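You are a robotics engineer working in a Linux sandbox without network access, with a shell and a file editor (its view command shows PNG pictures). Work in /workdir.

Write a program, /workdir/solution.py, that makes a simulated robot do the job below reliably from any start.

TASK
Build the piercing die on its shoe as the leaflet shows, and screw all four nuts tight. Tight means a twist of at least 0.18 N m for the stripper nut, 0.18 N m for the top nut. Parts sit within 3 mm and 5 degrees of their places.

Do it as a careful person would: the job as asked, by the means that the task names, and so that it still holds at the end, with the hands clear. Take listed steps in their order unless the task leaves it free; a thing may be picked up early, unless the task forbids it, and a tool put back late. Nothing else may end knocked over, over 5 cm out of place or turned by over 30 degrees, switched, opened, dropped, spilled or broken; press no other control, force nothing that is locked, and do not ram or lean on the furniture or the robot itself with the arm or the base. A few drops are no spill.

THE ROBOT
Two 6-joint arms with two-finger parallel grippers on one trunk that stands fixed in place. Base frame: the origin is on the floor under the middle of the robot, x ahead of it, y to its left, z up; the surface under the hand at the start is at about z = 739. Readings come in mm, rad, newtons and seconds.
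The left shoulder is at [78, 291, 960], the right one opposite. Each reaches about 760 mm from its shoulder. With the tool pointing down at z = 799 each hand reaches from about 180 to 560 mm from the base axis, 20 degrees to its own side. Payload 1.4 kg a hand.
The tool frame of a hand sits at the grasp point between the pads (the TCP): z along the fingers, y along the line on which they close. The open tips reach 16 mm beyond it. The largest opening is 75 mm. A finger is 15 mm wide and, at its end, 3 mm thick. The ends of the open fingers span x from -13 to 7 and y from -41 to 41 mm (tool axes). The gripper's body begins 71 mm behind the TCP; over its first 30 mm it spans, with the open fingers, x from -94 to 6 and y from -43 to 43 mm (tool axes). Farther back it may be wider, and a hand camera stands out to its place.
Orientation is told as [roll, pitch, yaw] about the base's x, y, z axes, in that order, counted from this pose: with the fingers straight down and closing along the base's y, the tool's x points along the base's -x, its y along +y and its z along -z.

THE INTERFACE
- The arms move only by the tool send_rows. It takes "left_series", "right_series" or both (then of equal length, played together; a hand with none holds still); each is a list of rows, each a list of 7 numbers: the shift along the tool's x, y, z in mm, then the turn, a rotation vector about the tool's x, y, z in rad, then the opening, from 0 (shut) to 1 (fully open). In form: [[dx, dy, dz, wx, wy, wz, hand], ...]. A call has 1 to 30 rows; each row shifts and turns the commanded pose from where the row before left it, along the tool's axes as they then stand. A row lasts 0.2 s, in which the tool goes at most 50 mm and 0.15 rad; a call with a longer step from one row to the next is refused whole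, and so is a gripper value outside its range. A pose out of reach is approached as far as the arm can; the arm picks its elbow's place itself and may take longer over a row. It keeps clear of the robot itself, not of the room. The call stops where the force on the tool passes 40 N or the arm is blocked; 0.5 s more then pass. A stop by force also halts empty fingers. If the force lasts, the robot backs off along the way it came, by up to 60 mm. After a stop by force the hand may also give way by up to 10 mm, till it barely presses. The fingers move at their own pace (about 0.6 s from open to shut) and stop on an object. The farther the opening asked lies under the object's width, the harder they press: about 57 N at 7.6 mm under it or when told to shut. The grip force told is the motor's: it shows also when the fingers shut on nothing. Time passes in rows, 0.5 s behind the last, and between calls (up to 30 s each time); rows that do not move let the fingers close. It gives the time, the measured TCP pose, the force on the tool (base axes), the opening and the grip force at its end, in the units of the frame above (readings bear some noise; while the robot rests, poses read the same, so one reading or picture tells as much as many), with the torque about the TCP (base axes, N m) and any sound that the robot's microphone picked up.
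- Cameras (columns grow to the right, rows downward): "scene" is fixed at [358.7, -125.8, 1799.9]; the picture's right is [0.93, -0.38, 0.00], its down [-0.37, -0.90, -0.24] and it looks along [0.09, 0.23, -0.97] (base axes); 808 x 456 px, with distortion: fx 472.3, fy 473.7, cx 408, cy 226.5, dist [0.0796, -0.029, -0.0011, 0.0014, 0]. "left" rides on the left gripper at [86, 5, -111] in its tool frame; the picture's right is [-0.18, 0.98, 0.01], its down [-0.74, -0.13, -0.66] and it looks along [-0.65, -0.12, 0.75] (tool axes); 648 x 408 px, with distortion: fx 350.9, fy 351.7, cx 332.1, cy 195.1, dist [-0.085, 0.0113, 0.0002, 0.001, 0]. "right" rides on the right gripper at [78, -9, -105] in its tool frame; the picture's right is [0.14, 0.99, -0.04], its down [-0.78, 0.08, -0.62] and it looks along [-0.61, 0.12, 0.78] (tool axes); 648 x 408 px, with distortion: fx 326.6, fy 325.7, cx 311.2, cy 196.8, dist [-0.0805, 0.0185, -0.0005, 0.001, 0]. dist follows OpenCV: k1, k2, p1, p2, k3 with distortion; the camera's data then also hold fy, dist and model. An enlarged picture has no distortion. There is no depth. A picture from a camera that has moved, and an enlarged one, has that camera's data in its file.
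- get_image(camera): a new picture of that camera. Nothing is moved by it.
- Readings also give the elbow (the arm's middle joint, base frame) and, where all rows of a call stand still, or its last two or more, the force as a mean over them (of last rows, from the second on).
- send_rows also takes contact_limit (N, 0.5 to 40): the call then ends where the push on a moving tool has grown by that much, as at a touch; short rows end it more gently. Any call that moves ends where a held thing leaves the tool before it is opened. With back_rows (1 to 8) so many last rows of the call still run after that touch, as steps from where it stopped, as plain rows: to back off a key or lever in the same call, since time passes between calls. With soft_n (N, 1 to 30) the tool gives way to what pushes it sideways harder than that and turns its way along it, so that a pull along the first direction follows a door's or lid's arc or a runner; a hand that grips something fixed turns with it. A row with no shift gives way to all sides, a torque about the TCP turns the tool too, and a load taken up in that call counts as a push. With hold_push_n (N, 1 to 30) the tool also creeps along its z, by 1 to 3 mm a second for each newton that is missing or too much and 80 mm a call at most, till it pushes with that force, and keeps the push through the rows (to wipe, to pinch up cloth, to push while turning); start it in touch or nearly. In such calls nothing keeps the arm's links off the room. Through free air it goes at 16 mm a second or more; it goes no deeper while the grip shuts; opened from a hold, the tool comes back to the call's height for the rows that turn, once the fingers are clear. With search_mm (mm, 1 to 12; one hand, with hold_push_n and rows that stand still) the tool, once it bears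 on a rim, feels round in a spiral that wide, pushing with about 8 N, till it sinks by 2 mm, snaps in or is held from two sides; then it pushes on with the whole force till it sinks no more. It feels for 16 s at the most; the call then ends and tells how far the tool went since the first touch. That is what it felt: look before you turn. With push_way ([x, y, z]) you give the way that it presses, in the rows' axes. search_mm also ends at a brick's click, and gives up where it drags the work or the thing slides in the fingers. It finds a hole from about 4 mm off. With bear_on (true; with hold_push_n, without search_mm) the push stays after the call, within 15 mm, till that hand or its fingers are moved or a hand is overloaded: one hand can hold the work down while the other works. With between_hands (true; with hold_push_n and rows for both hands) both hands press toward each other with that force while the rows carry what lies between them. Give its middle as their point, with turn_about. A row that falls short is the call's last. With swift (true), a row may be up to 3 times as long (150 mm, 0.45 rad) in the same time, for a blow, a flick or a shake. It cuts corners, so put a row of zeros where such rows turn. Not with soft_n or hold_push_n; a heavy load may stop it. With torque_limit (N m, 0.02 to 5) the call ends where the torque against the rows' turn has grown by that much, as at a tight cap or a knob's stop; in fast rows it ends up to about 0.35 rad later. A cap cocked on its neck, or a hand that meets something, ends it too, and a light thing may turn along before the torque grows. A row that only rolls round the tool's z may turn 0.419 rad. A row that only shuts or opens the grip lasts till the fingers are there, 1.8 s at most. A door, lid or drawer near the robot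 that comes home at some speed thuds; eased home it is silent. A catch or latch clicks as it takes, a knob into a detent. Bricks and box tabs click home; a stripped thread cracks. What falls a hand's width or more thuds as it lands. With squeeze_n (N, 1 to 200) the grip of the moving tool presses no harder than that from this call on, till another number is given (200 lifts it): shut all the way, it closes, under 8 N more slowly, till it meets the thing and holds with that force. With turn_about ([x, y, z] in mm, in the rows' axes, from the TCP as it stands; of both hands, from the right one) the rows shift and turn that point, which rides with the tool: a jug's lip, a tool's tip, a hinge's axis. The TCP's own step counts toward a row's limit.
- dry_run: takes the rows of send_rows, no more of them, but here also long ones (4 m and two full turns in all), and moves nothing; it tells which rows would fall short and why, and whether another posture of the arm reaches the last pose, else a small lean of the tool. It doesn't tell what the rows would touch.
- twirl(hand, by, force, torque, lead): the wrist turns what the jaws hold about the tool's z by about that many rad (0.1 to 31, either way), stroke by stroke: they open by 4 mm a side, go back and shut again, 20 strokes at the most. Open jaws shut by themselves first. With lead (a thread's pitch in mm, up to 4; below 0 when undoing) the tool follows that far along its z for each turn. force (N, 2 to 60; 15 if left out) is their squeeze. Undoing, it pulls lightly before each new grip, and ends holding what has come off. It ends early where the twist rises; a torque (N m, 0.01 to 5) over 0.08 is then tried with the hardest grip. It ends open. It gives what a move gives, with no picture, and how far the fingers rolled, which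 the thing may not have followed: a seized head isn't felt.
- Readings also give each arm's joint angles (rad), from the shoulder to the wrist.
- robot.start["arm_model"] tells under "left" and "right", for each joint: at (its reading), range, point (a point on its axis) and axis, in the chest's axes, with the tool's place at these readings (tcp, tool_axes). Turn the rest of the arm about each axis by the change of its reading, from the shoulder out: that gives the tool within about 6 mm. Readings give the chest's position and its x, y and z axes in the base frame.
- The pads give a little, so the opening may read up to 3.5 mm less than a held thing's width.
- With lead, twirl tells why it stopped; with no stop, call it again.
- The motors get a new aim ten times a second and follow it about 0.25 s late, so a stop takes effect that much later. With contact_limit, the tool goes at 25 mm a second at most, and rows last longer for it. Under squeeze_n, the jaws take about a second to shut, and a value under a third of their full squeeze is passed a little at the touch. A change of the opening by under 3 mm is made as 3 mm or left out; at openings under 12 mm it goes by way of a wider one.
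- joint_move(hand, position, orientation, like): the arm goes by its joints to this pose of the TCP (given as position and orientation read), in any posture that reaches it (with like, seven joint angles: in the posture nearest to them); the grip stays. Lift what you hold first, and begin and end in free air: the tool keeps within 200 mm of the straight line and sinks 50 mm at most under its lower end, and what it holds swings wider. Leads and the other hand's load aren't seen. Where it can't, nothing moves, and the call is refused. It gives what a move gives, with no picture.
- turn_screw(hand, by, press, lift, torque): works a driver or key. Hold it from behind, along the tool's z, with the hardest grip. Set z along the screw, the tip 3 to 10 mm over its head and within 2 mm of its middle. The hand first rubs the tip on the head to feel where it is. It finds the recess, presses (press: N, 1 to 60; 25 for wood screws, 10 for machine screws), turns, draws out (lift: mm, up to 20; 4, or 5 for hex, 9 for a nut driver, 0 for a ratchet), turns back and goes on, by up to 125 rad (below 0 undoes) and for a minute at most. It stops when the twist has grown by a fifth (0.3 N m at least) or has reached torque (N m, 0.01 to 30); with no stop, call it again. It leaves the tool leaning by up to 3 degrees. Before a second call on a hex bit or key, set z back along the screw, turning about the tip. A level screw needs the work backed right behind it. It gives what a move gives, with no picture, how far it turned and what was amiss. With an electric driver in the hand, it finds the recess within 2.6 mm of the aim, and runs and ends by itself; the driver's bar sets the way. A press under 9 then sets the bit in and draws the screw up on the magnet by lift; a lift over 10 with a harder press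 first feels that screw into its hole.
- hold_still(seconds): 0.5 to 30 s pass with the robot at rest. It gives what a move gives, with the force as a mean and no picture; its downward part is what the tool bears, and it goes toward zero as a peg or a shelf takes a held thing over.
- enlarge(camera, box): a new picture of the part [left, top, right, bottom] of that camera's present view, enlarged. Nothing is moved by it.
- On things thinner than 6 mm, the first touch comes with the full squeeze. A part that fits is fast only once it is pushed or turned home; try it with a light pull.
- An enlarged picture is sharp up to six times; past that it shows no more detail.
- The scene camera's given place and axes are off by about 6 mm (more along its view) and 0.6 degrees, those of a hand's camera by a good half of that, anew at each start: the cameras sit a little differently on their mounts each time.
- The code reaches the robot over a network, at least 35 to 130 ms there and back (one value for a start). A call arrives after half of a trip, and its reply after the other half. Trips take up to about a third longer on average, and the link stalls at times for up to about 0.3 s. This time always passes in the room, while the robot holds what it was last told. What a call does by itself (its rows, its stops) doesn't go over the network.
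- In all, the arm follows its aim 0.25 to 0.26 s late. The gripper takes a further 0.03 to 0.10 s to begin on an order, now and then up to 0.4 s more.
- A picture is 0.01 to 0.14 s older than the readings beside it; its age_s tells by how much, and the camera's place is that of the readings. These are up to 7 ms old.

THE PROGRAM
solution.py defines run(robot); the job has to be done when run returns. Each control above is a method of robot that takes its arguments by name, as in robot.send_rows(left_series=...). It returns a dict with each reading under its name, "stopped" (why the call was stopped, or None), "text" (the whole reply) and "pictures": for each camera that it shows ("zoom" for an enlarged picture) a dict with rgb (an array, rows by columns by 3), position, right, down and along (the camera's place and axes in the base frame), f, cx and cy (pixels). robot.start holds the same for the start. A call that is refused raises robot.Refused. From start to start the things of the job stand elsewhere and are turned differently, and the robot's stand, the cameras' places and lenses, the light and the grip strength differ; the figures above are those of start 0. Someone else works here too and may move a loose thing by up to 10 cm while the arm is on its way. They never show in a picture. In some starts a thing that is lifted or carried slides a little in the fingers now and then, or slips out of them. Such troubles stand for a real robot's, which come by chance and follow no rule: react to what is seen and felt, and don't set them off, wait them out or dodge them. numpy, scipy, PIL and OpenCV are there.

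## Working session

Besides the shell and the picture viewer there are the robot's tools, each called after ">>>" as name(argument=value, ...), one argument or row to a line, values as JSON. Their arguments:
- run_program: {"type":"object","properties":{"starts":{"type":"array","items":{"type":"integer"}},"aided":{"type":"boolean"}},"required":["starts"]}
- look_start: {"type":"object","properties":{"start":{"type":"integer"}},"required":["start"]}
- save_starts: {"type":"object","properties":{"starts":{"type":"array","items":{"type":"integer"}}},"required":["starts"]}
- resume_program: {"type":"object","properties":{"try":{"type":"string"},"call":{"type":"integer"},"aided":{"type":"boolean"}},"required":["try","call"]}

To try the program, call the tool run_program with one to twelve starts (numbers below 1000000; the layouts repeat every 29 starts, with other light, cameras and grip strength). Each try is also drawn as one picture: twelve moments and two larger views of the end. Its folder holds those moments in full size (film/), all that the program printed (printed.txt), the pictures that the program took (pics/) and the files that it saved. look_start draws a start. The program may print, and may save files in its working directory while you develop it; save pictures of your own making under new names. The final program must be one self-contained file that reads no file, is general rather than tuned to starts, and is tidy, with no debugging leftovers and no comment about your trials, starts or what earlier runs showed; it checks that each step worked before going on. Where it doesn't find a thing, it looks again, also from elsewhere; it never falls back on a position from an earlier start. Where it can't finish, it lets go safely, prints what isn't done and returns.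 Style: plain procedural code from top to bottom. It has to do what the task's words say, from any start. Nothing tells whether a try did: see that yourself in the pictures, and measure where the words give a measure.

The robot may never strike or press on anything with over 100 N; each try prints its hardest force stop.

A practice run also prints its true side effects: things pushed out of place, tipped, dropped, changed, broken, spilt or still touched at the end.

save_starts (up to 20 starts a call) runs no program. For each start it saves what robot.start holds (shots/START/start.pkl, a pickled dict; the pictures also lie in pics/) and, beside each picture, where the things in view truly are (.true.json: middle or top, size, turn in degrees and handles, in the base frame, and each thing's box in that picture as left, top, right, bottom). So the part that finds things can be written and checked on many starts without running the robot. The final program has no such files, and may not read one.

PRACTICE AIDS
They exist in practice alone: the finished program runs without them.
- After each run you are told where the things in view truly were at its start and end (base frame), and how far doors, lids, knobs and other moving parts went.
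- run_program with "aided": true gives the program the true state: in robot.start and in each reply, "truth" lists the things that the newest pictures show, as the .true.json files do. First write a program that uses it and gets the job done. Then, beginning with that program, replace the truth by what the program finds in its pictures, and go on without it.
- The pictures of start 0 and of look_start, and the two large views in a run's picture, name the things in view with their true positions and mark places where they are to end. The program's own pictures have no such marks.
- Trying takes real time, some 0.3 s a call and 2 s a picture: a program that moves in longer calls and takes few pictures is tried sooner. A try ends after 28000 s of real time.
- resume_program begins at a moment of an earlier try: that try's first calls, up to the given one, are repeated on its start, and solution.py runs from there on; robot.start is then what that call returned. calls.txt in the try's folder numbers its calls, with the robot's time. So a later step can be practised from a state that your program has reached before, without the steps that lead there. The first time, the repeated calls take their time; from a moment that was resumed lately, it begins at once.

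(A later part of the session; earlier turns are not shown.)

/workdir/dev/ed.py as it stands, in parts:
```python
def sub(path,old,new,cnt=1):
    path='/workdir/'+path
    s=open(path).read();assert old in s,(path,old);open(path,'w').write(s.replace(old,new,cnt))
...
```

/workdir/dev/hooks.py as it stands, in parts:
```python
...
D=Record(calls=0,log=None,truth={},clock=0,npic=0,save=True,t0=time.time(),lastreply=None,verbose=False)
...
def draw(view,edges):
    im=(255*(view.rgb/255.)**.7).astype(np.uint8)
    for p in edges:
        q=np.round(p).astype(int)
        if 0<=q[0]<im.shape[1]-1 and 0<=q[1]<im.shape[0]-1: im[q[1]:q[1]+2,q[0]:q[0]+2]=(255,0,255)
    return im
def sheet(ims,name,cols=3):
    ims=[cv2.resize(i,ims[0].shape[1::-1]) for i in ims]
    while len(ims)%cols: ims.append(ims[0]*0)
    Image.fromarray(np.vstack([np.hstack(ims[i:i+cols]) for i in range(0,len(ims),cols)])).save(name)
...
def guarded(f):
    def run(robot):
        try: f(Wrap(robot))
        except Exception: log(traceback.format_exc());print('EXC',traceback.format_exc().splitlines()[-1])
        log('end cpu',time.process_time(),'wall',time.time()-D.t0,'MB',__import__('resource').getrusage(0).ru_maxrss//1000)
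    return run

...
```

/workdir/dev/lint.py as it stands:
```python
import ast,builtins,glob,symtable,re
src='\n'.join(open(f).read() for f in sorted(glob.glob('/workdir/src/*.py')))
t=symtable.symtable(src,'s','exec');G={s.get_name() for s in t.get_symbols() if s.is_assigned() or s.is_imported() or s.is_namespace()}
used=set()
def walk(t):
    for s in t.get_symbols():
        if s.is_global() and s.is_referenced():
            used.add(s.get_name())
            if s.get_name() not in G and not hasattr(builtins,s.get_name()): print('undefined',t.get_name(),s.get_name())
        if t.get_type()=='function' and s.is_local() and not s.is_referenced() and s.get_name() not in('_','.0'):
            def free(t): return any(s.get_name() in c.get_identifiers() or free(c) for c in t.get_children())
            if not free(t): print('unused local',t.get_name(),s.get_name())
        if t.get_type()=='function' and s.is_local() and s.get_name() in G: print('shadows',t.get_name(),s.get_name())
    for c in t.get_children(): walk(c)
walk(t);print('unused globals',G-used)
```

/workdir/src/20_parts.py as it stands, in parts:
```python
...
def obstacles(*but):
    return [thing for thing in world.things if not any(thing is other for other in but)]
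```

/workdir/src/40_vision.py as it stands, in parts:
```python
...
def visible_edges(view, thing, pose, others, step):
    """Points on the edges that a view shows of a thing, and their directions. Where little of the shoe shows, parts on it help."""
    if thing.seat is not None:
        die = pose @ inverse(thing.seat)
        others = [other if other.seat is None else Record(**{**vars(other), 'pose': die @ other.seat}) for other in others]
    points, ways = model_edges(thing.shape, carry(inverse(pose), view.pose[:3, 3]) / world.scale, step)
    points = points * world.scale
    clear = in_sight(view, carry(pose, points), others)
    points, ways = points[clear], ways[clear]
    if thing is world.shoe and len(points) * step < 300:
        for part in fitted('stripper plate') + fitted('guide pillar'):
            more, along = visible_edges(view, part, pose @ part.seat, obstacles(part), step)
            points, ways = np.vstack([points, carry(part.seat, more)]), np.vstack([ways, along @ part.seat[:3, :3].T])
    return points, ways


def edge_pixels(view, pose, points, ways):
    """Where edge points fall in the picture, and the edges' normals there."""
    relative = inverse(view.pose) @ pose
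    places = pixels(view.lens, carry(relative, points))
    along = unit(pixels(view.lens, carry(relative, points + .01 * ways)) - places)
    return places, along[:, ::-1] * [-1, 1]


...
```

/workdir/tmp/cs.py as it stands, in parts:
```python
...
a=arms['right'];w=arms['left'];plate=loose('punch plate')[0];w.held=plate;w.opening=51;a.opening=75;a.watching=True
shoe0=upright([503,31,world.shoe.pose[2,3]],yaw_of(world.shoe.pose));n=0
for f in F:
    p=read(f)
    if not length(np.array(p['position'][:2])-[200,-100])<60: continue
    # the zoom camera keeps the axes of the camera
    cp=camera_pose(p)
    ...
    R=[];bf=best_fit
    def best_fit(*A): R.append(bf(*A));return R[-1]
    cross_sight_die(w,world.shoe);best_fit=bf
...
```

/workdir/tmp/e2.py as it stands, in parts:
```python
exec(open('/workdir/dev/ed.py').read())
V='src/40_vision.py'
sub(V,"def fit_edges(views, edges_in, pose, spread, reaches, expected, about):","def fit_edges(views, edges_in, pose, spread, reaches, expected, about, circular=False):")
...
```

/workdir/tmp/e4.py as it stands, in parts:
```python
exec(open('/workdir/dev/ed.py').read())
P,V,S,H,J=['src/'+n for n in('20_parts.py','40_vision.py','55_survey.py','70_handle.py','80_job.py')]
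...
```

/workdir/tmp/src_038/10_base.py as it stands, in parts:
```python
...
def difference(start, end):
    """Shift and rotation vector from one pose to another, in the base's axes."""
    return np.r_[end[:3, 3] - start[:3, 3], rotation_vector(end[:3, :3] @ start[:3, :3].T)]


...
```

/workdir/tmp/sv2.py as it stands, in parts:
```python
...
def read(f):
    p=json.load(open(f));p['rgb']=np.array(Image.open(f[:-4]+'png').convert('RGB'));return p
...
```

```bash
cd /workdir && cat > tmp/cs2.py <<'EOF'
src=open('/workdir/tmp/cs.py').read()
src=src.replace("for f in F:\n","ims=[]\nfor f in F:\n    if int(os.path.basename(f).split('_')[0]) not in (537,577,581,584,591,587): continue\n")
src=src.replace("def best_fit(*A): R.append(bf(*A));return R[-1]","def best_fit(*A): R.append(bf(*A));R[-1].view=A[0];R[-1].p0=A[0].pose.copy();return R[-1]")
src+='''
    v=R[-1].view;E=[]
    print('   plate fit',deg(difference(plate.pose,R[0].pose)).round(1))
    for t,pose in ((plate,plate.pose),(world.shoe,R[-1].pose)):
        p_,w_=visible_edges(v,t,pose,obstacles(t),2.);E+=list(edge_pixels(v,pose,p_,w_)[0])
    ims.append(draw(v,E))
sheet(ims,'/workdir/tmp/a.png',3)
'''
exec(src)
EOF
python3 tmp/cs2.py
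```

```text
537_zoom.json ['0.63/232', '0.49/209'] [ -20.    -0.4 -102.3   -0.1    2.4    0.1] 
   plate fit [ 9.8 -4.  10.9  0.4  1.  -0.1]
577_zoom.json ['0.64/240', '0.45/205'] [ -14.7   -1.4 -100.5   -0.7    1.9   -0.2] 
   plate fit [ 6.4 -3.8  8.3  0.8  1.3  0.1]
581_zoom.json ['0.67/254', '0.46/198'] [   1.6    2.3 -109.1   -0.4   -0.2   -0.7] 
   plate fit [ 4.9 -4.   5.1 -0.   0.3  0.3]
584_zoom.json ['0.66/250', '0.45/205'] [-14.4   2.2 -97.3  -0.1   2.7  -0.3] 
   plate fit [ 4.9 -5.8  5.1 -0.   0.4 -0.1]
587_zoom.json ['0.67/253', '0.62/198'] [ -6.6   1.8 -99.6  -0.2  -1.    0.1] 
   plate fit [ 4.1 -5.   5.   0.   0.7 -0.2]
591_zoom.json ['0.69/249', '0.47/205'] [-15.2   1.3 -96.9   0.1   2.5  -0.1] 
   plate fit [ 5.6 -5.1  5.   0.   0.6 -0.1]
```

View /workdir/tmp/a.png

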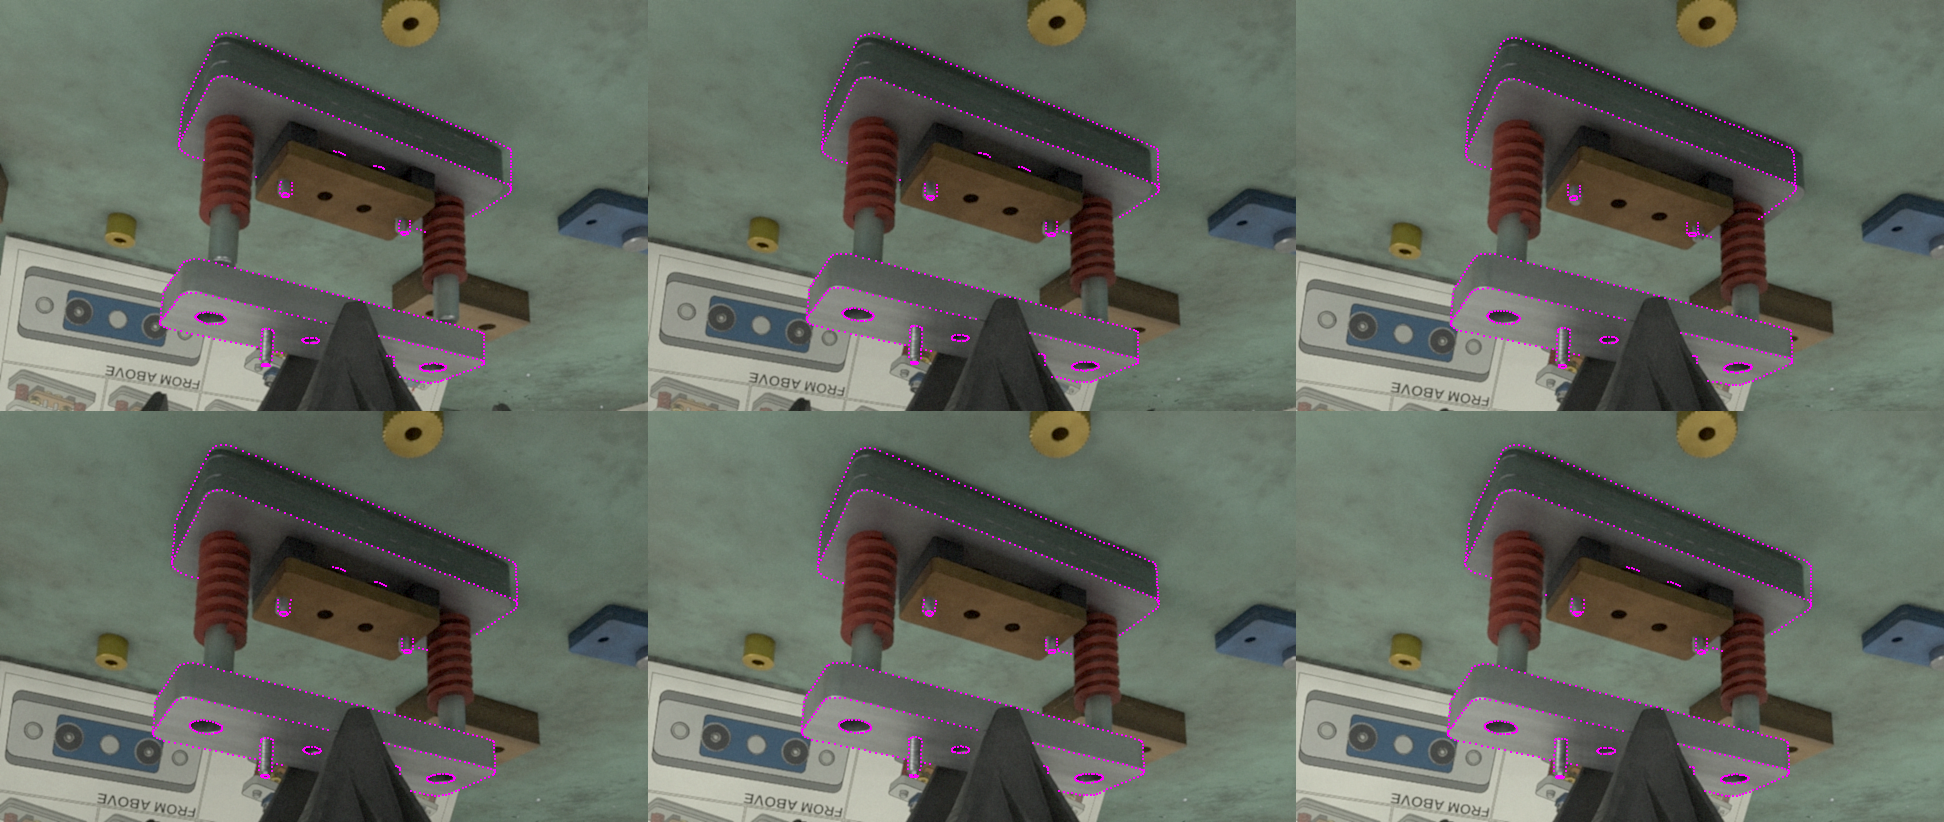

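```bash
cd /workdir && cat > tmp/e1.py <<'EOF'
exec(open('dev/ed.py').read())
sub('src/40_vision.py','''    if thing is world.shoe and len(points) * step < 300:
''','''    if thing is world.shoe and (len(points) * step < 300 or len(view.hands) > 1):
''')
sub('src/40_vision.py','''Where little of the shoe shows, parts on it help."""''','''Parts on the shoe help where it shows badly."""''')
EOF
python3 tmp/e1.py; time python3 tmp/cs.py
```

```text
499_zoom.json ['0.00/0'] [   0.    0. -101.    0.    0.    0.] 
504_zoom.json ['0.00/0'] [   0.    0. -101.    0.    0.    0.] 
508_zoom.json ['0.00/0'] [   0.    0. -101.    0.    0.    0.] 
516_zoom.json ['0.69/234', '0.61/396'] [ -11.1   -2.  -106.    -0.7   -0.8   -0.4] 
520_zoom.json ['0.68/255', '0.63/381'] [ -6.8  -2.6 -99.2  -0.2  -0.1  -0.5] 
523_zoom.json ['0.68/253', '0.63/381'] [ -8.4  -2.1 -99.1  -0.3   0.1  -0.3] 
526_zoom.json ['0.67/254', '0.59/381'] [ -5.5  -0.2 -99.4  -0.2  -1.    0.1] 
537_zoom.json ['0.63/232', '0.59/395'] [ -12.6   -0.1 -105.3   -0.6   -0.8   -0. ] 
540_zoom.json ['0.69/253', '0.61/380'] [ -8.7  -1.  -99.2  -0.2   0.2   0. ] 
543_zoom.json ['0.67/250', '0.60/382'] [ -9.9   0.9 -99.1  -0.2  -0.    0.3] 
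546_zoom.json ['0.67/254', '0.62/380'] [ -8.2   0.6 -99.2  -0.2   0.2   0.4] 
549_zoom.json ['0.67/253', '0.61/382'] [ -8.3   1.1 -99.1  -0.4  -0.2   0.2] 
552_zoom.json ['0.67/254', '0.63/378'] [ -7.    1.2 -99.2  -0.2  -0.    0.2] 
557_zoom.json ['0.69/248', '0.60/382'] [ -9.4   2.7 -99.3  -0.2  -0.    0.1] 
560_zoom.json ['0.69/253', '0.59/381'] [ -9.    1.6 -99.1  -0.2   0.3   0.4] 
563_zoom.json ['0.66/254', '0.60/380'] [ -7.2   1.7 -99.2  -0.2  -0.2   0. ] 
566_zoom.json ['0.68/253', '0.56/382'] [ -9.5   0.4 -99.2  -0.2  -0.2   0.3] 
577_zoom.json ['0.64/240', '0.60/387'] [  -8.7   -1.3 -102.3   -1.1   -0.8   -0.2] 
581_zoom.json ['0.67/254', '0.58/380'] [ -8.4   0.8 -99.3  -0.2   0.2  -0.3] 
584_zoom.json ['0.66/250', '0.61/380'] [ -8.5   2.5 -99.2  -0.2   0.2   0.2] 
587_zoom.json ['0.67/253', '0.63/378'] [ -7.2   1.7 -99.1  -0.3  -0.1   0.2] 
591_zoom.json ['0.69/249', '0.57/382'] [ -8.7   1.7 -99.2  -0.3  -0.1   0.1] 
623_zoom.json ['0.64/254', '0.63/383'] [ -7.7  -0.8 -99.3  -0.3  -0.8  -0.6] 
627_zoom.json ['0.66/270', '0.69/374'] [  1.7   0.4 -99.4  -0.2   0.8   0.2] 
631_zoom.json ['0.67/277', '0.70/367'] [ -0.1   1.1 -93.5  -0.1   0.8   0.2] 
637_zoom.json ['0.62/282', '0.25/360'] [   0.    0. -101.    0.    0.    0.] 
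real	0m18.710s
user	0m18.536s
sys	0m0.201s
```

```bash
cd /workdir && python3 dev/lint.py | grep -E "undefined|unused gl"; ls runs | grep ^038 | tr '\n' ' '; grep -h "end cpu" runs/038*/log.txt; df -h /workdir | tail -1; du -sh runs; cp -r src tmp/src_041 && cat > solution.py <<'EOF'
SRC='/workdir/tmp/src_041'
exec(open('/workdir/dev/hooks.py').read())
D.limit=8400
run=guarded(job)
EOF
```

```text
unused globals {'run', '_'}
038_start0 038_start1 038_start12 038_start13 038_start16 038_start18 038_start19 038_start2 038_start3 038_start6 038_start8 038_start9 [727 994] end cpu 90.32 wall 3347.64 MB 160
[679 1031] end cpu 89.47 wall 2646.18 MB 169
[674 931] end cpu 86.62 wall 2535.89 MB 171
[839 1180] end cpu 151.91 wall 3303.75 MB 158
[726 979] end cpu 97.56 wall 2740.71 MB 230
[644 903] end cpu 90.28 wall 2519.73 MB 178
[626 897] end cpu 89.03 wall 3079.41 MB 182
[751 1071] end cpu 107.74 wall 2928.76 MB 171
[788 1112] end cpu 106.11 wall 3300.28 MB 234
[748 1222] end cpu 251.15 wall 2654.72 MB 256
[781 900] end cpu 99.84 wall 3300.51 MB 164
[744 998] end cpu 97.83 wall 2946.92 MB 256
/dev/vda        252G  8.1G   74G  10% /
6.6G	runs
```

>>> run_program(
  starts=[32,33,34,35,36,37,39,40,43,44,46,48],
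  aided=true,
)

```text
start 32: the program ran to its end; ended at 1928 s after 1423 calls; force stops 0; side effects: none; picture: runs/041_start32/film.png
truly, at the start (base frame, mm): die shoe middle [490.0, 39.0, 767.0], turned 86.0 degrees; stripper plate middle [344.0, -201.0, 763.0], turned -71.0 degrees; punch plate middle [594.0, 10.0, 760.0], turned -105.0 degrees; backing plate middle [481.0, 255.0, 752.0], turned -85.0 degrees; die button middle [638.0, -67.0, 750.0], turned -170.0 degrees; strip guide middle [360.0, 68.0, 748.0], turned -47.0 degrees; guide pillar middle [628.0, 240.0, 798.0], turned -27.0 degrees; die spring middle [692.0, 315.0, 768.0], turned -149.0 degrees; headed punch middle [606.0, -169.0, 781.0], turned 49.0 degrees; die button middle [370.0, 287.0, 750.0], turned 123.0 degrees; strip guide middle [331.0, 343.0, 748.0], turned 77.0 degrees; guide pillar middle [628.0, 183.0, 798.0], turned 141.0 degrees; die spring middle [401.0, -89.0, 768.0], turned 1.0 degrees; headed punch middle [617.0, -220.0, 781.0], turned 43.0 degrees; stripper nut middle [373.0, 180.0, 749.0], turned -159.0 degrees; top nut middle [334.0, -279.0, 749.0], turned 76.0 degrees
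truly, at the end (base frame, mm): die shoe middle [491.0, 39.0, 767.0], turned 86.0 degrees; stripper plate middle [491.0, 39.0, 780.0], turned -94.0 degrees; punch plate middle [491.0, 39.0, 835.0], turned 85.0 degrees; backing plate middle [490.0, 39.0, 844.0], turned -95.0 degrees; die button middle [490.0, 26.0, 765.0], turned -114.0 degrees; strip guide middle [489.0, 1.0, 771.0], turned -94.0 degrees; guide pillar middle [496.0, 107.0, 794.0], turned -116.0 degrees; die spring middle [485.0, -30.0, 791.0], turned 145.0 degrees; die button middle [492.0, 51.0, 765.0], turned -84.0 degrees; strip guide middle [493.0, 76.0, 771.0], turned 87.0 degrees; guide pillar middle [485.0, -30.0, 794.0], turned 86.0 degrees; top nut middle [487.0, 1.0, 852.0], turned 157.0 degrees; stripper nut middle [488.0, 1.0, 792.0], turned -45.0 degrees; top nut middle [494.0, 76.0, 852.0], turned -23.0 degrees; clamp nut middle [395.0, 529.0, 749.0], turned 75.0 degrees; stripper rest middle [348.0, -207.0, 750.0], turned -69.0 degrees
The die is built and its four nuts are tight.

start 33: the program ran to its end; ended at 1823 s after 1279 calls; force stops 0; side effects: none; picture: runs/041_start33/film.png
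truly, at the start (base frame, mm): die shoe middle [427.0, 42.0, 755.0], turned 96.0 degrees; stripper plate middle [328.0, -196.0, 750.0], turned 60.0 degrees; punch plate middle [523.0, 45.0, 748.0], turned 94.0 degrees; backing plate middle [384.0, 267.0, 741.0], turned -107.0 degrees; die button middle [444.0, -175.0, 739.0], turned 21.0 degrees; strip guide middle [314.0, 115.0, 737.0], turned 12.0 degrees; guide pillar middle [586.0, 318.0, 784.0], turned 145.0 degrees; die spring middle [526.0, 491.0, 756.0], turned 158.0 degrees; headed punch middle [545.0, -127.0, 768.0], turned -109.0 degrees; die button middle [406.0, -117.0, 739.0], turned -174.0 degrees; strip guide middle [484.0, 347.0, 737.0], turned -67.0 degrees; guide pillar middle [585.0, 265.0, 784.0], turned 51.0 degrees; die spring middle [634.0, 78.0, 756.0], turned 178.0 degrees; headed punch middle [544.0, -176.0, 768.0], turned -78.0 degrees; stripper nut middle [517.0, 193.0, 738.0], turned 101.0 degrees; top nut middle [262.0, 275.0, 738.0], turned -151.0 degrees
truly, at the end (base frame, mm): die shoe middle [425.0, 41.0, 755.0], turned 98.0 degrees; stripper plate middle [424.0, 40.0, 767.0], turned 98.0 degrees; punch plate middle [425.0, 40.0, 819.0], turned 97.0 degrees; backing plate middle [425.0, 40.0, 827.0], turned 97.0 degrees; guide pillar middle [416.0, 105.0, 780.0], turned 70.0 degrees; strip guide middle [429.0, 6.0, 758.0], turned -82.0 degrees; guide pillar middle [433.0, -24.0, 780.0], turned -32.0 degrees; die spring middle [416.0, 105.0, 777.0], turned 107.0 degrees; stripper nut middle [420.0, 76.0, 778.0], turned -93.0 degrees; top nut middle [420.0, 75.0, 835.0], turned -2.0 degrees; top nut middle [429.0, 5.0, 835.0], turned -152.0 degrees; clamp nut middle [363.0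, 518.0, 738.0], turned 88.0 degrees; nylon roller middle [323.0, -612.0, 748.0], turned -74.0 degrees; stepped packer middle [459.0, 524.0, 753.0], turned -125.0 degrees; flanged bush middle [481.0, -523.0, 745.0], turned -112.0 degrees; vee pulley middle [396.0, -646.0, 744.0], turned -88.0 degrees
The die is built and its four nuts are tight.

start 34: the program ran to its end; ended at 2165 s after 1413 calls; force stops 1, the hardest at 55 N; side effects: ds top nut is still touched; picture: runs/041_start34/film.png
truly, at the start (base frame, mm): die shoe middle [493.0, 116.0, 772.0], turned -74.0 degrees; stripper plate middle [514.0, -111.0, 770.0], turned 33.0 degrees; punch plate middle [610.0, 92.0, 765.0], turned -87.0 degrees; backing plate middle [443.0, 278.0, 758.0], turned 73.0 degrees; die button middle [389.0, 304.0, 756.0], turned -36.0 degrees; strip guide middle [398.0, -13.0, 754.0], turned 159.0 degrees; guide pillar middle [619.0, 302.0, 800.0], turned -98.0 degrees; die spring middle [580.0, 386.0, 772.0], turned 61.0 degrees; headed punch middle [609.0, -63.0, 784.0], turned -124.0 degrees; die button middle [407.0, 169.0, 756.0], turned -105.0 degrees; strip guide middle [317.0, -25.0, 754.0], turned -121.0 degrees; guide pillar middle [593.0, 258.0, 800.0], turned 81.0 degrees; die spring middle [503.0, -34.0, 772.0], turned 161.0 degrees; headed punch middle [619.0, -109.0, 784.0], turned -80.0 degrees; stripper nut middle [379.0, -95.0, 755.0], turned -10.0 degrees; top nut middle [431.0, 468.0, 755.0], turned -54.0 degrees
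truly, at the end (base frame, mm): die shoe middle [490.0, 123.0, 772.0], turned -79.0 degrees; stripper plate middle [490.0, 123.0, 784.0], turned -79.0 degrees; punch plate middle [287.0, 420.0, 917.0], turned 40.0 degrees; backing plate middle [280.0, 416.0, 921.0], turned -140.0 degrees; guide pillar middle [478.0, 184.0, 796.0], turned -163.0 degrees; die spring middle [502.0, 62.0, 793.0], turned 3.0 degrees; guide pillar middle [502.0, 61.0, 796.0], turned 14.0 degrees; die spring middle [479.0, 184.0, 793.0], turned 129.0 degrees; stripper nut middle [484.0, 156.0, 794.0], turned 125.0 degrees; top nut middle [263.0, 403.0, 893.0], turned 116.0 degrees; stripper nut middle [497.0, 89.0, 794.0], turned -177.0 degrees; top nut middle [285.0, 422.0, 955.0], turned -61.0 degrees; nylon roller middle [439.0, -586.0, 764.0], turned -79.0 degrees; flanged bush middle [514.0, -538.0, 763.0], turned -65.0 degrees; vee pulley middle [534.0, -636.0, 762.0], turned -54.0 degrees; address label middle [634.0, -533.0, 824.0], turned -83.0 degrees
Stopped because the left arm is held up on its way. Not fitted: 1 x top nut.

start 35: the program ran to its end; ended at 1574 s after 1118 calls; force stops 0; side effects: none; picture: runs/041_start35/film.png
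truly, at the start (base frame, mm): die shoe middle [447.0, 16.0, 760.0], turned -90.0 degrees; stripper plate middle [265.0, -49.0, 756.0], turned 81.0 degrees; punch plate middle [560.0, 66.0, 753.0], turned 107.0 degrees; backing plate middle [432.0, 226.0, 746.0], turned -53.0 degrees; die button middle [268.0, -210.0, 744.0], turned 76.0 degrees; strip guide middle [459.0, 369.0, 742.0], turned 139.0 degrees; guide pillar middle [524.0, 296.0, 788.0], turned 133.0 degrees; die spring middle [591.0, 188.0, 761.0], turned -136.0 degrees; headed punch middle [575.0, -152.0, 772.0], turned 37.0 degrees; die button middle [385.0, -282.0, 744.0], turned 174.0 degrees; strip guide middle [343.0, 126.0, 742.0], turned 94.0 degrees; guide pillar middle [542.0, 248.0, 788.0], turned -56.0 degrees; die spring middle [491.0, -153.0, 761.0], turned 145.0 degrees; headed punch middle [577.0, -200.0, 772.0], turned -178.0 degrees; stripper nut middle [385.0, 24.0, 744.0], turned 21.0 degrees; top nut middle [407.0, -147.0, 744.0], turned -77.0 degrees
truly, at the end (base frame, mm): die shoe middle [448.0, 17.0, 760.0], turned -90.0 degrees; stripper plate middle [448.0, 17.0, 772.0], turned 90.0 degrees; punch plate middle [448.0, 17.0, 821.0], turned 88.0 degrees; backing plate middle [448.0, 16.0, 830.0], turned -92.0 degrees; strip guide middle [448.0, -17.0, 763.0], turned 90.0 degrees; guide pillar middle [449.0, 79.0, 784.0], turned -51.0 degrees; die spring middle [449.0, 79.0, 781.0], turned 162.0 degrees; strip guide middle [448.0, 51.0, 763.0], turned 90.0 degrees; guide pillar middle [447.0, -46.0, 784.0], turned -111.0 degrees; die spring middle [447.0, -46.0, 781.0], turned 142.0 degrees; top nut middle [449.0, 51.0, 837.0], turned 99.0 degrees; top nut middle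 [447.0, -17.0, 837.0], turned 16.0 degrees; clamp nut middle [317.0, 479.0, 744.0], turned 57.0 degrees; stepped packer middle [410.0, 508.0, 760.0], turned -139.0 degrees; flanged bush middle [442.0, -540.0, 753.0], turned -70.0 degrees; nylon roller middle [364.0, -603.0, 752.0], turned 93.0 degrees
The die is built and its four nuts are tight.

start 36: the program ran to its end; ended at 1131 s after 724 calls; force stops 0; side effects: ds pillar is still touched; picture: runs/041_start36/film.png
truly, at the start (base frame, mm): die shoe middle [418.0, 79.0, 760.0], turned 173.0 degrees; stripper plate middle [411.0, 192.0, 755.0], turned -73.0 degrees; punch plate middle [536.0, 138.0, 753.0], turned 106.0 degrees; backing plate middle [423.0, -136.0, 746.0], turned 48.0 degrees; die button middle [356.0, -14.0, 744.0], turned -29.0 degrees; strip guide middle [308.0, 212.0, 742.0], turned -45.0 degrees; guide pillar middle [557.0, 409.0, 788.0], turned -98.0 degrees; die spring middle [306.0, 377.0, 761.0], turned 24.0 degrees; headed punch middle [536.0, -93.0, 772.0], turned -174.0 degrees; die button middle [333.0, -180.0, 744.0], turned -94.0 degrees; strip guide middle [274.0, 317.0, 742.0], turned 74.0 degrees; guide pillar middle [577.0, 362.0, 788.0], turned 148.0 degrees; die spring middle [292.0, -123.0, 761.0], turned 122.0 degrees; headed punch middle [552.0, -137.0, 772.0], turned 166.0 degrees; stripper nut middle [294.0, 66.0, 743.0], turned -1.0 degrees; stripper nut middle [266.0, 167.0, 743.0], turned 121.0 degrees
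truly, at the end (base frame, mm): die shoe middle [434.0, 77.0, 760.0], turned 171.0 degrees; stripper plate middle [434.0, 77.0, 772.0], turned -9.0 degrees; punch plate middle [536.0, 138.0, 753.0], turned 106.0 degrees; backing plate middle [423.0, -136.0, 746.0], turned 48.0 degrees; die button middle [445.0, 75.0, 758.0], turned 93.0 degrees; strip guide middle [468.0, 72.0, 763.0], turned -9.0 degrees; guide pillar middle [286.0, 431.0, 969.0], turned -82.0 degrees; die spring middle [306.0, 377.0, 761.0], turned 24.0 degrees; headed punch middle [536.0, -93.0, 772.0], turned -174.0 degrees; strip guide middle [400.0, 82.0, 763.0], turned -9.0 degrees; guide pillar middle [577.0, 362.0, 788.0], turned 148.0 degrees; die spring middle [292.0, -123.0, 761.0], turned 122.0 degrees; headed punch middle [552.0, -137.0, 772.0], turned 166.0 degrees; stripper nut middle [468.0, 72.0, 782.0], turned 120.0 degrees; stripper nut middle [400.0, 82.0, 782.0], turned -136.0 degrees; top nut middle [296.0, 429.0, 743.0], turned -12.0 degrees
Stopped because the left arm is held up on its way. Not fitted: 2 x guide pillar, 2 x die spring, 1 x punch plate, 2 x headed punch, 1 x backing plate, 2 x top nut.

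start 37: the program ran to its end; ended at 1906 s after 1259 calls; force stops 0; side effects: none; picture: runs/041_start37/film.png
truly, at the start (base frame, mm): die shoe middle [471.0, 46.0, 772.0], turned -95.0 degrees; stripper plate middle [405.0, -132.0, 768.0], turned -152.0 degrees; punch plate middle [613.0, 174.0, 765.0], turned -108.0 degrees; backing plate middle [463.0, 226.0, 758.0], turned -96.0 degrees; die button middle [381.0, 102.0, 756.0], turned -77.0 degrees; strip guide middle [325.0, 161.0, 754.0], turned -147.0 degrees; guide pillar middle [592.0, 367.0, 801.0], turned -112.0 degrees; die spring middle [340.0, 104.0, 773.0], turned -59.0 degrees; headed punch middle [523.0, -136.0, 785.0], turned -86.0 degrees; die button middle [321.0, -141.0, 756.0], turned 124.0 degrees; strip guide middle [382.0, 197.0, 754.0], turned -110.0 degrees; guide pillar middle [616.0, 321.0, 801.0], turned 174.0 degrees; die spring middle [587.0, 9.0, 773.0], turned 117.0 degrees; headed punch middle [547.0, -178.0, 785.0], turned -14.0 degrees; stripper nut middle [352.0, 420.0, 755.0], turned -89.0 degrees; top nut middle [375.0, 318.0, 755.0], turned -99.0 degrees
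truly, at the end (base frame, mm): die shoe middle [474.0, 45.0, 772.0], turned -96.0 degrees; stripper plate middle [474.0, 45.0, 784.0], turned -96.0 degrees; punch plate middle [474.0, 45.0, 835.0], turned -98.0 degrees; backing plate middle [474.0, 46.0, 843.0], turned -98.0 degrees; guide pillar middle [481.0, 109.0, 797.0], turned 136.0 degrees; guide pillar middle [466.0, -18.0, 797.0], turned 102.0 degrees; die spring middle [466.0, -18.0, 794.0], turned 131.0 degrees; stripper nut middle [477.0, 80.0, 795.0], turned -73.0 degrees; top nut middle [478.0, 80.0, 851.0], turned -114.0 degrees; top nut middle [469.0, 11.0, 851.0], turned 72.0 degrees; flanged bush middle [442.0, -487.0, 764.0], turned -56.0 degrees; clamp nut middle [417.0, 570.0, 756.0], turned 110.0 degrees; nylon roller middle [354.0, -650.0, 765.0], turned -85.0 degrees; address label middle [570.0, -579.0, 824.0], turned -89.0 degrees; vee pulley middle [482.0, -659.0, 764.0], turned -68.0 degrees; stepped packer middle [489.0, 673.0, 770.0], turned -74.0 degrees
The die is built and its four nuts are tight.

start 39: the program ran to its end; ended at 1495 s after 1045 calls; force stops 0; side effects: none; picture: runs/041_start39/film.png
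truly, at the start (base frame, mm): die shoe middle [493.0, -117.0, 756.0], turned -93.0 degrees; stripper plate middle [497.0, 59.0, 752.0], turned -79.0 degrees; punch plate middle [597.0, -107.0, 749.0], turned -100.0 degrees; backing plate middle [346.0, -283.0, 741.0], turned -75.0 degrees; die button middle [422.0, -435.0, 739.0], turned 125.0 degrees; strip guide middle [532.0, -261.0, 737.0], turned -166.0 degrees; guide pillar middle [619.0, 146.0, 786.0], turned 83.0 degrees; die spring middle [682.0, 104.0, 757.0], turned -6.0 degrees; headed punch middle [554.0, -392.0, 769.0], turned -23.0 degrees; die button middle [381.0, 1.0, 739.0], turned -75.0 degrees; strip guide middle [428.0, 79.0, 737.0], turned 41.0 degrees; guide pillar middle [604.0, 93.0, 786.0], turned 173.0 degrees; die spring middle [335.0, -53.0, 757.0], turned 175.0 degrees; headed punch middle [526.0, -435.0, 769.0], turned -116.0 degrees; stripper nut middle [401.0, -119.0, 738.0], turned -154.0 degrees; top nut middle [421.0, 210.0, 738.0], turned 165.0 degrees
truly, at the end (base frame, mm): die shoe middle [494.0, -117.0, 756.0], turned -93.0 degrees; stripper plate middle [494.0, -116.0, 769.0], turned 88.0 degrees; punch plate middle [495.0, -116.0, 822.0], turned 87.0 degrees; backing plate middle [346.0, -283.0, 741.0], turned -75.0 degrees; strip guide middle [496.0, -80.0, 759.0], turned -93.0 degrees; guide pillar middle [498.0, -49.0, 782.0], turned 24.0 degrees; die spring middle [492.0, -183.0, 779.0], turned -108.0 degrees; headed punch middle [554.0, -392.0, 769.0], turned -23.0 degrees; strip guide middle [492.0, -153.0, 759.0], turned 87.0 degrees; guide pillar middle [492.0, -183.0, 782.0], turned 136.0 degrees; die spring middle [497.0, -49.0, 779.0], turned 133.0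 degrees; headed punch middle [408.0, 22.0, 737.0], turned -47.0 degrees; stripper nut middle [496.0, -80.0, 780.0], turned 57.0 degrees; top nut middle [421.0, 210.0, 738.0], turned 165.0 degrees; stripper nut middle [493.0, -153.0, 780.0], turned -166.0 degrees; top nut middle [368.0, 196.0, 738.0], turned -160.0 degrees
Stopped because a fallen headed punch cannot be stood up. Not fitted: 2 x headed punch, 1 x backing plate, 2 x top nut.

start 40: the program ran to its end; ended at 1496 s after 958 calls; force stops 0; side effects: none; picture: runs/041_start40/film.png
truly, at the start (base frame, mm): die shoe middle [354.0, 18.0, 762.0], turned -69.0 degrees; stripper plate middle [376.0, -310.0, 758.0], turned 145.0 degrees; punch plate middle [470.0, 79.0, 755.0], turned -93.0 degrees; backing plate middle [407.0, 269.0, 748.0], turned -111.0 degrees; die button middle [521.0, -102.0, 746.0], turned -157.0 degrees; strip guide middle [294.0, 229.0, 743.0], turned 174.0 degrees; guide pillar middle [494.0, 262.0, 792.0], turned -132.0 degrees; die spring middle [333.0, 281.0, 763.0], turned -122.0 degrees; headed punch middle [508.0, -166.0, 775.0], turned -179.0 degrees; die button middle [296.0, -228.0, 746.0], turned -44.0 degrees; strip guide middle [251.0, -79.0, 743.0], turned 19.0 degrees; guide pillar middle [497.0, 208.0, 792.0], turned 9.0 degrees; die spring middle [630.0, -259.0, 763.0], turned 161.0 degrees; headed punch middle [523.0, -214.0, 775.0], turned 117.0 degrees; stripper nut middle [333.0, 224.0, 745.0], turned -71.0 degrees; top nut middle [515.0, -321.0, 745.0], turned 162.0 degrees
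truly, at the end (base frame, mm): die shoe middle [355.0, 18.0, 762.0], turned -69.0 degrees; stripper plate middle [354.0, 18.0, 775.0], turned -69.0 degrees; punch plate middle [355.0, 18.0, 827.0], turned -69.0 degrees; backing plate middle [407.0, 269.0, 748.0], turned -111.0 degrees; strip guide middle [341.0, 51.0, 765.0], turned 111.0 degrees; guide pillar middle [378.0, -45.0, 788.0], turned 107.0 degrees; die spring middle [379.0, -45.0, 785.0], turned 126.0 degrees; headed punch middle [309.0, -60.0, 743.0], turned -139.0 degrees; strip guide middle [368.0, -16.0, 765.0], turned 111.0 degrees; guide pillar middle [331.0, 80.0, 788.0], turned -123.0 degrees; die spring middle [332.0, 80.0, 785.0], turned 174.0 degrees; headed punch middle [359.0, 7.0, 803.0], turned 151.0 degrees; top nut middle [515.0, -321.0, 745.0], turned 162.0 degrees; top nut middle [494.0, -62.0, 745.0], turned 17.0 degrees; stepped packer middle [370.0, 474.0, 760.0], turned -146.0 degrees; stripper rest middle [376.0, -310.0, 746.0], turned 145.0 degrees
Stopped because a fallen headed punch cannot be stood up. Not fitted: 1 x headed punch, 1 x backing plate, 2 x top nut.

start 43: the program ran to its end; ended at 2162 s after 1597 calls; force stops 0; side effects: ds top nut is still touched; picture: runs/041_start43/film.png
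truly, at the start (base frame, mm): die shoe middle [501.0, -41.0, 763.0], turned -101.0 degrees; stripper plate middle [424.0, 56.0, 760.0], turned -88.0 degrees; punch plate middle [617.0, -40.0, 756.0], turned 107.0 degrees; backing plate middle [385.0, -228.0, 749.0], turned -53.0 degrees; die button middle [434.0, 339.0, 747.0], turned -150.0 degrees; strip guide middle [327.0, 251.0, 745.0], turned 24.0 degrees; guide pillar middle [638.0, 181.0, 792.0], turned -91.0 degrees; die spring middle [412.0, 190.0, 764.0], turned -53.0 degrees; headed punch middle [616.0, -200.0, 776.0], turned 177.0 degrees; die button middle [322.0, -19.0, 747.0], turned -102.0 degrees; strip guide middle [560.0, 232.0, 745.0], turned -131.0 degrees; guide pillar middle [656.0, 132.0, 792.0], turned -155.0 degrees; die spring middle [501.0, -330.0, 764.0], turned 138.0 degrees; headed punch middle [604.0, -246.0, 776.0], turned -140.0 degrees; stripper nut middle [460.0, -365.0, 747.0], turned 98.0 degrees; top nut middle [389.0, -82.0, 747.0], turned -124.0 degrees
truly, at the end (base frame, mm): die shoe middle [504.0, -40.0, 763.0], turned -102.0 degrees; stripper plate middle [504.0, -41.0, 775.0], turned -102.0 degrees; punch plate middle [504.0, -40.0, 826.0], turned 77.0 degrees; backing plate middle [504.0, -40.0, 834.0], turned 78.0 degrees; strip guide middle [511.0, -6.0, 766.0], turned 78.0 degrees; guide pillar middle [517.0, 22.0, 788.0], turned -159.0 degrees; die spring middle [517.0, 22.0, 785.0], turned -167.0 degrees; headed punch middle [501.0, -51.0, 802.0], turned -147.0 degrees; die button middle [506.0, -29.0, 761.0], turned -134.0 degrees; strip guide middle [496.0, -74.0, 766.0], turned -102.0 degrees; guide pillar middle [490.0, -102.0, 788.0], turned 155.0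 degrees; die spring middle [490.0, -102.0, 785.0], turned 144.0 degrees; headed punch middle [506.0, -29.0, 802.0], turned -124.0 degrees; stripper nut middle [511.0, -6.0, 786.0], turned -40.0 degrees; top nut middle [511.0, -6.0, 842.0], turned 25.0 degrees; stripper nut middle [496.0, -74.0, 786.0], turned 72.0 degrees
EXC RuntimeError: dev time limit

start 44: the program ran to its end; ended at 1607 s after 1144 calls; force stops 0; side effects: none; picture: runs/041_start44/film.png
truly, at the start (base frame, mm): die shoe middle [456.0, 64.0, 756.0], turned -69.0 degrees; stripper plate middle [383.0, -244.0, 752.0], turned 180.0 degrees; punch plate middle [627.0, 120.0, 749.0], turned -76.0 degrees; backing plate middle [407.0, 317.0, 743.0], turned 59.0 degrees; die button middle [376.0, 373.0, 741.0], turned 88.0 degrees; strip guide middle [341.0, -50.0, 738.0], turned -88.0 degrees; guide pillar middle [552.0, 290.0, 784.0], turned 159.0 degrees; die spring middle [490.0, 189.0, 757.0], turned 30.0 degrees; headed punch middle [628.0, -59.0, 768.0], turned 146.0 degrees; die button middle [317.0, 334.0, 741.0], turned 83.0 degrees; strip guide middle [429.0, -51.0, 738.0], turned -58.0 degrees; guide pillar middle [576.0, 246.0, 784.0], turned 43.0 degrees; die spring middle [464.0, -121.0, 757.0], turned 32.0 degrees; headed punch middle [624.0, -105.0, 768.0], turned -117.0 degrees; stripper nut middle [549.0, 64.0, 740.0], turned 113.0 degrees; top nut middle [508.0, -121.0, 740.0], turned 99.0 degrees
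truly, at the end (base frame, mm): die shoe middle [458.0, 64.0, 756.0], turned -71.0 degrees; stripper plate middle [459.0, 64.0, 768.0], turned 109.0 degrees; punch plate middle [458.0, 64.0, 816.0], turned 108.0 degrees; backing plate middle [458.0, 64.0, 824.0], turned -72.0 degrees; die button middle [462.0, 53.0, 754.0], turned -160.0 degrees; guide pillar middle [478.0, 6.0, 780.0], turned 100.0 degrees; die spring middle [478.0, 6.0, 777.0], turned 54.0 degrees; headed punch middle [455.0, 74.0, 793.0], turned 154.0 degrees; die button middle [455.0, 74.0, 754.0], turned 65.0 degrees; guide pillar middle [439.0, 122.0, 780.0], turned -29.0 degrees; stripper nut middle [447.0, 95.0, 778.0], turned 61.0 degrees; top nut middle [448.0, 96.0, 832.0], turned 133.0 degrees; stripper nut middle [470.0, 32.0, 778.0], turned -79.0 degrees; top nut middle [469.0, 32.0, 832.0], turned -98.0 degrees; nylon roller middle [382.0, -593.0, 750.0], turned -70.0 degrees; stripper rest middle [383.0, -244.0, 741.0], turned 180.0 degrees
The die is built and its four nuts are tight.

start 46: the program ran to its end; ended at 1376 s after 945 calls; force stops 5, the hardest at 53 N; side effects: none; picture: runs/041_start46/film.png
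truly, at the start (base frame, mm): die shoe middle [566.0, -8.0, 757.0], turned 86.0 degrees; stripper plate middle [419.0, -225.0, 754.0], turned -7.0 degrees; punch plate middle [649.0, -75.0, 750.0], turned -96.0 degrees; backing plate middle [575.0, 169.0, 743.0], turned -63.0 degrees; die button middle [345.0, 112.0, 741.0], turned -92.0 degrees; strip guide middle [428.0, 204.0, 739.0], turned -156.0 degrees; guide pillar middle [676.0, 218.0, 788.0], turned 57.0 degrees; die spring middle [517.0, 230.0, 758.0], turned 76.0 degrees; headed punch middle [616.0, -234.0, 771.0], turned -144.0 degrees; die button middle [533.0, -137.0, 741.0], turned -97.0 degrees; strip guide middle [514.0, -260.0, 739.0], turned 178.0 degrees; guide pillar middle [666.0, 165.0, 788.0], turned 70.0 degrees; die spring middle [336.0, -147.0, 758.0], turned -145.0 degrees; headed punch middle [612.0, -284.0, 771.0], turned -66.0 degrees; stripper nut middle [470.0, 344.0, 740.0], turned 89.0 degrees; top nut middle [401.0, 132.0, 740.0], turned 130.0 degrees
truly, at the end (base frame, mm): die shoe middle [376.0, -190.0, 761.0], turned 53.0 degrees; stripper plate middle [375.0, -189.0, 773.0], turned 52.0 degrees; punch plate middle [649.0, -75.0, 750.0], turned -96.0 degrees; backing plate middle [575.0, 169.0, 743.0], turned -63.0 degrees; die button middle [384.0, -180.0, 758.0], turned -28.0 degrees; strip guide middle [398.0, -161.0, 764.0], turned -127.0 degrees; guide pillar middle [676.0, 218.0, 788.0], turned 57.0 degrees; die spring middle [517.0, 230.0, 758.0], turned 76.0 degrees; headed punch middle [616.0, -234.0, 771.0], turned -144.0 degrees; die button middle [369.0, -200.0, 758.0], turned -44.0 degrees; strip guide middle [354.0, -219.0, 764.0], turned -127.0 degrees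; guide pillar middle [666.0, 165.0, 788.0], turned 70.0 degrees; die spring middle [320.0, -171.0, 758.0], turned -151.0 degrees; headed punch middle [612.0, -284.0, 771.0], turned -66.0 degrees; stripper nut middle [396.0, -159.0, 785.0], turned 30.0 degrees; top nut middle [401.0, 132.0, 740.0], turned 130.0 degrees
Stopped because the right arm is held up on its way. Not fitted: 1 x stripper nut, 2 x guide pillar, 2 x die spring, 1 x punch plate, 2 x headed punch, 1 x backing plate, 2 x top nut.

start 48: the program ran to its end; ended at 846 s after 555 calls; force stops 0; side effects: ds low nut is still touched; picture: runs/041_start48/film.png
truly, at the start (base frame, mm): die shoe middle [283.0, 177.0, 761.0], turned -28.0 degrees; stripper plate middle [411.0, 302.0, 757.0], turned -80.0 degrees; punch plate middle [472.0, 158.0, 754.0], turned -148.0 degrees; backing plate middle [319.0, -274.0, 748.0], turned 29.0 degrees; die button middle [350.0, 308.0, 746.0], turned -84.0 degrees; strip guide middle [364.0, -159.0, 743.0], turned 178.0 degrees; guide pillar middle [477.0, 365.0, 789.0], turned -69.0 degrees; die spring middle [222.0, 355.0, 762.0], turned -125.0 degrees; headed punch middle [481.0, -12.0, 774.0], turned -99.0 degrees; die button middle [470.0, 50.0, 746.0], turned -94.0 degrees; strip guide middle [568.0, 278.0, 743.0], turned -87.0 degrees; guide pillar middle [494.0, 317.0, 789.0], turned -167.0 degrees; die spring middle [433.0, -277.0, 762.0], turned -176.0 degrees; headed punch middle [491.0, -58.0, 774.0], turned 149.0 degrees; stripper nut middle [485.0, -225.0, 745.0], turned -44.0 degrees; top nut middle [202.0, 313.0, 745.0], turned 122.0 degrees
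truly, at the end (base frame, mm): die shoe middle [295.0, -415.0, 909.0], turned -24.0 degrees; stripper plate middle [302.0, -418.0, 918.0], turned -24.0 degrees; punch plate middle [528.0, 163.0, 754.0], turned -119.0 degrees; backing plate middle [319.0, -274.0, 748.0], turned 29.0 degrees; die button middle [301.0, -417.0, 900.0], turned -79.0 degrees; strip guide middle [274.0, -406.0, 935.0], turned 156.0 degrees; guide pillar middle [477.0, 365.0, 789.0], turned -69.0 degrees; die spring middle [222.0, 355.0, 762.0], turned -125.0 degrees; strip guide middle [320.0, -425.0, 889.0], turned 157.0 degrees; guide pillar middle [494.0, 317.0, 789.0], turned -167.0 degrees; die spring middle [433.0, -276.0, 762.0], turned -176.0 degrees; stripper nut middle [290.0, -413.0, 953.0], turned -64.0 degrees; top nut middle [202.0, 313.0, 745.0], turned 122.0 degrees; stripper nut middle [332.0, -431.0, 903.0], turned -74.0 degrees; top nut middle [327.0, -32.0, 745.0], turned 142.0 degrees; clamp nut middle [265.0, 549.0, 745.0], turned 128.0 degrees
Stopped because the right arm is held up on its way. Not fitted: 1 x stripper nut, 2 x guide pillar, 2 x die spring, 1 x punch plate, 2 x headed punch, 1 x backing plate, 2 x top nut.
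```

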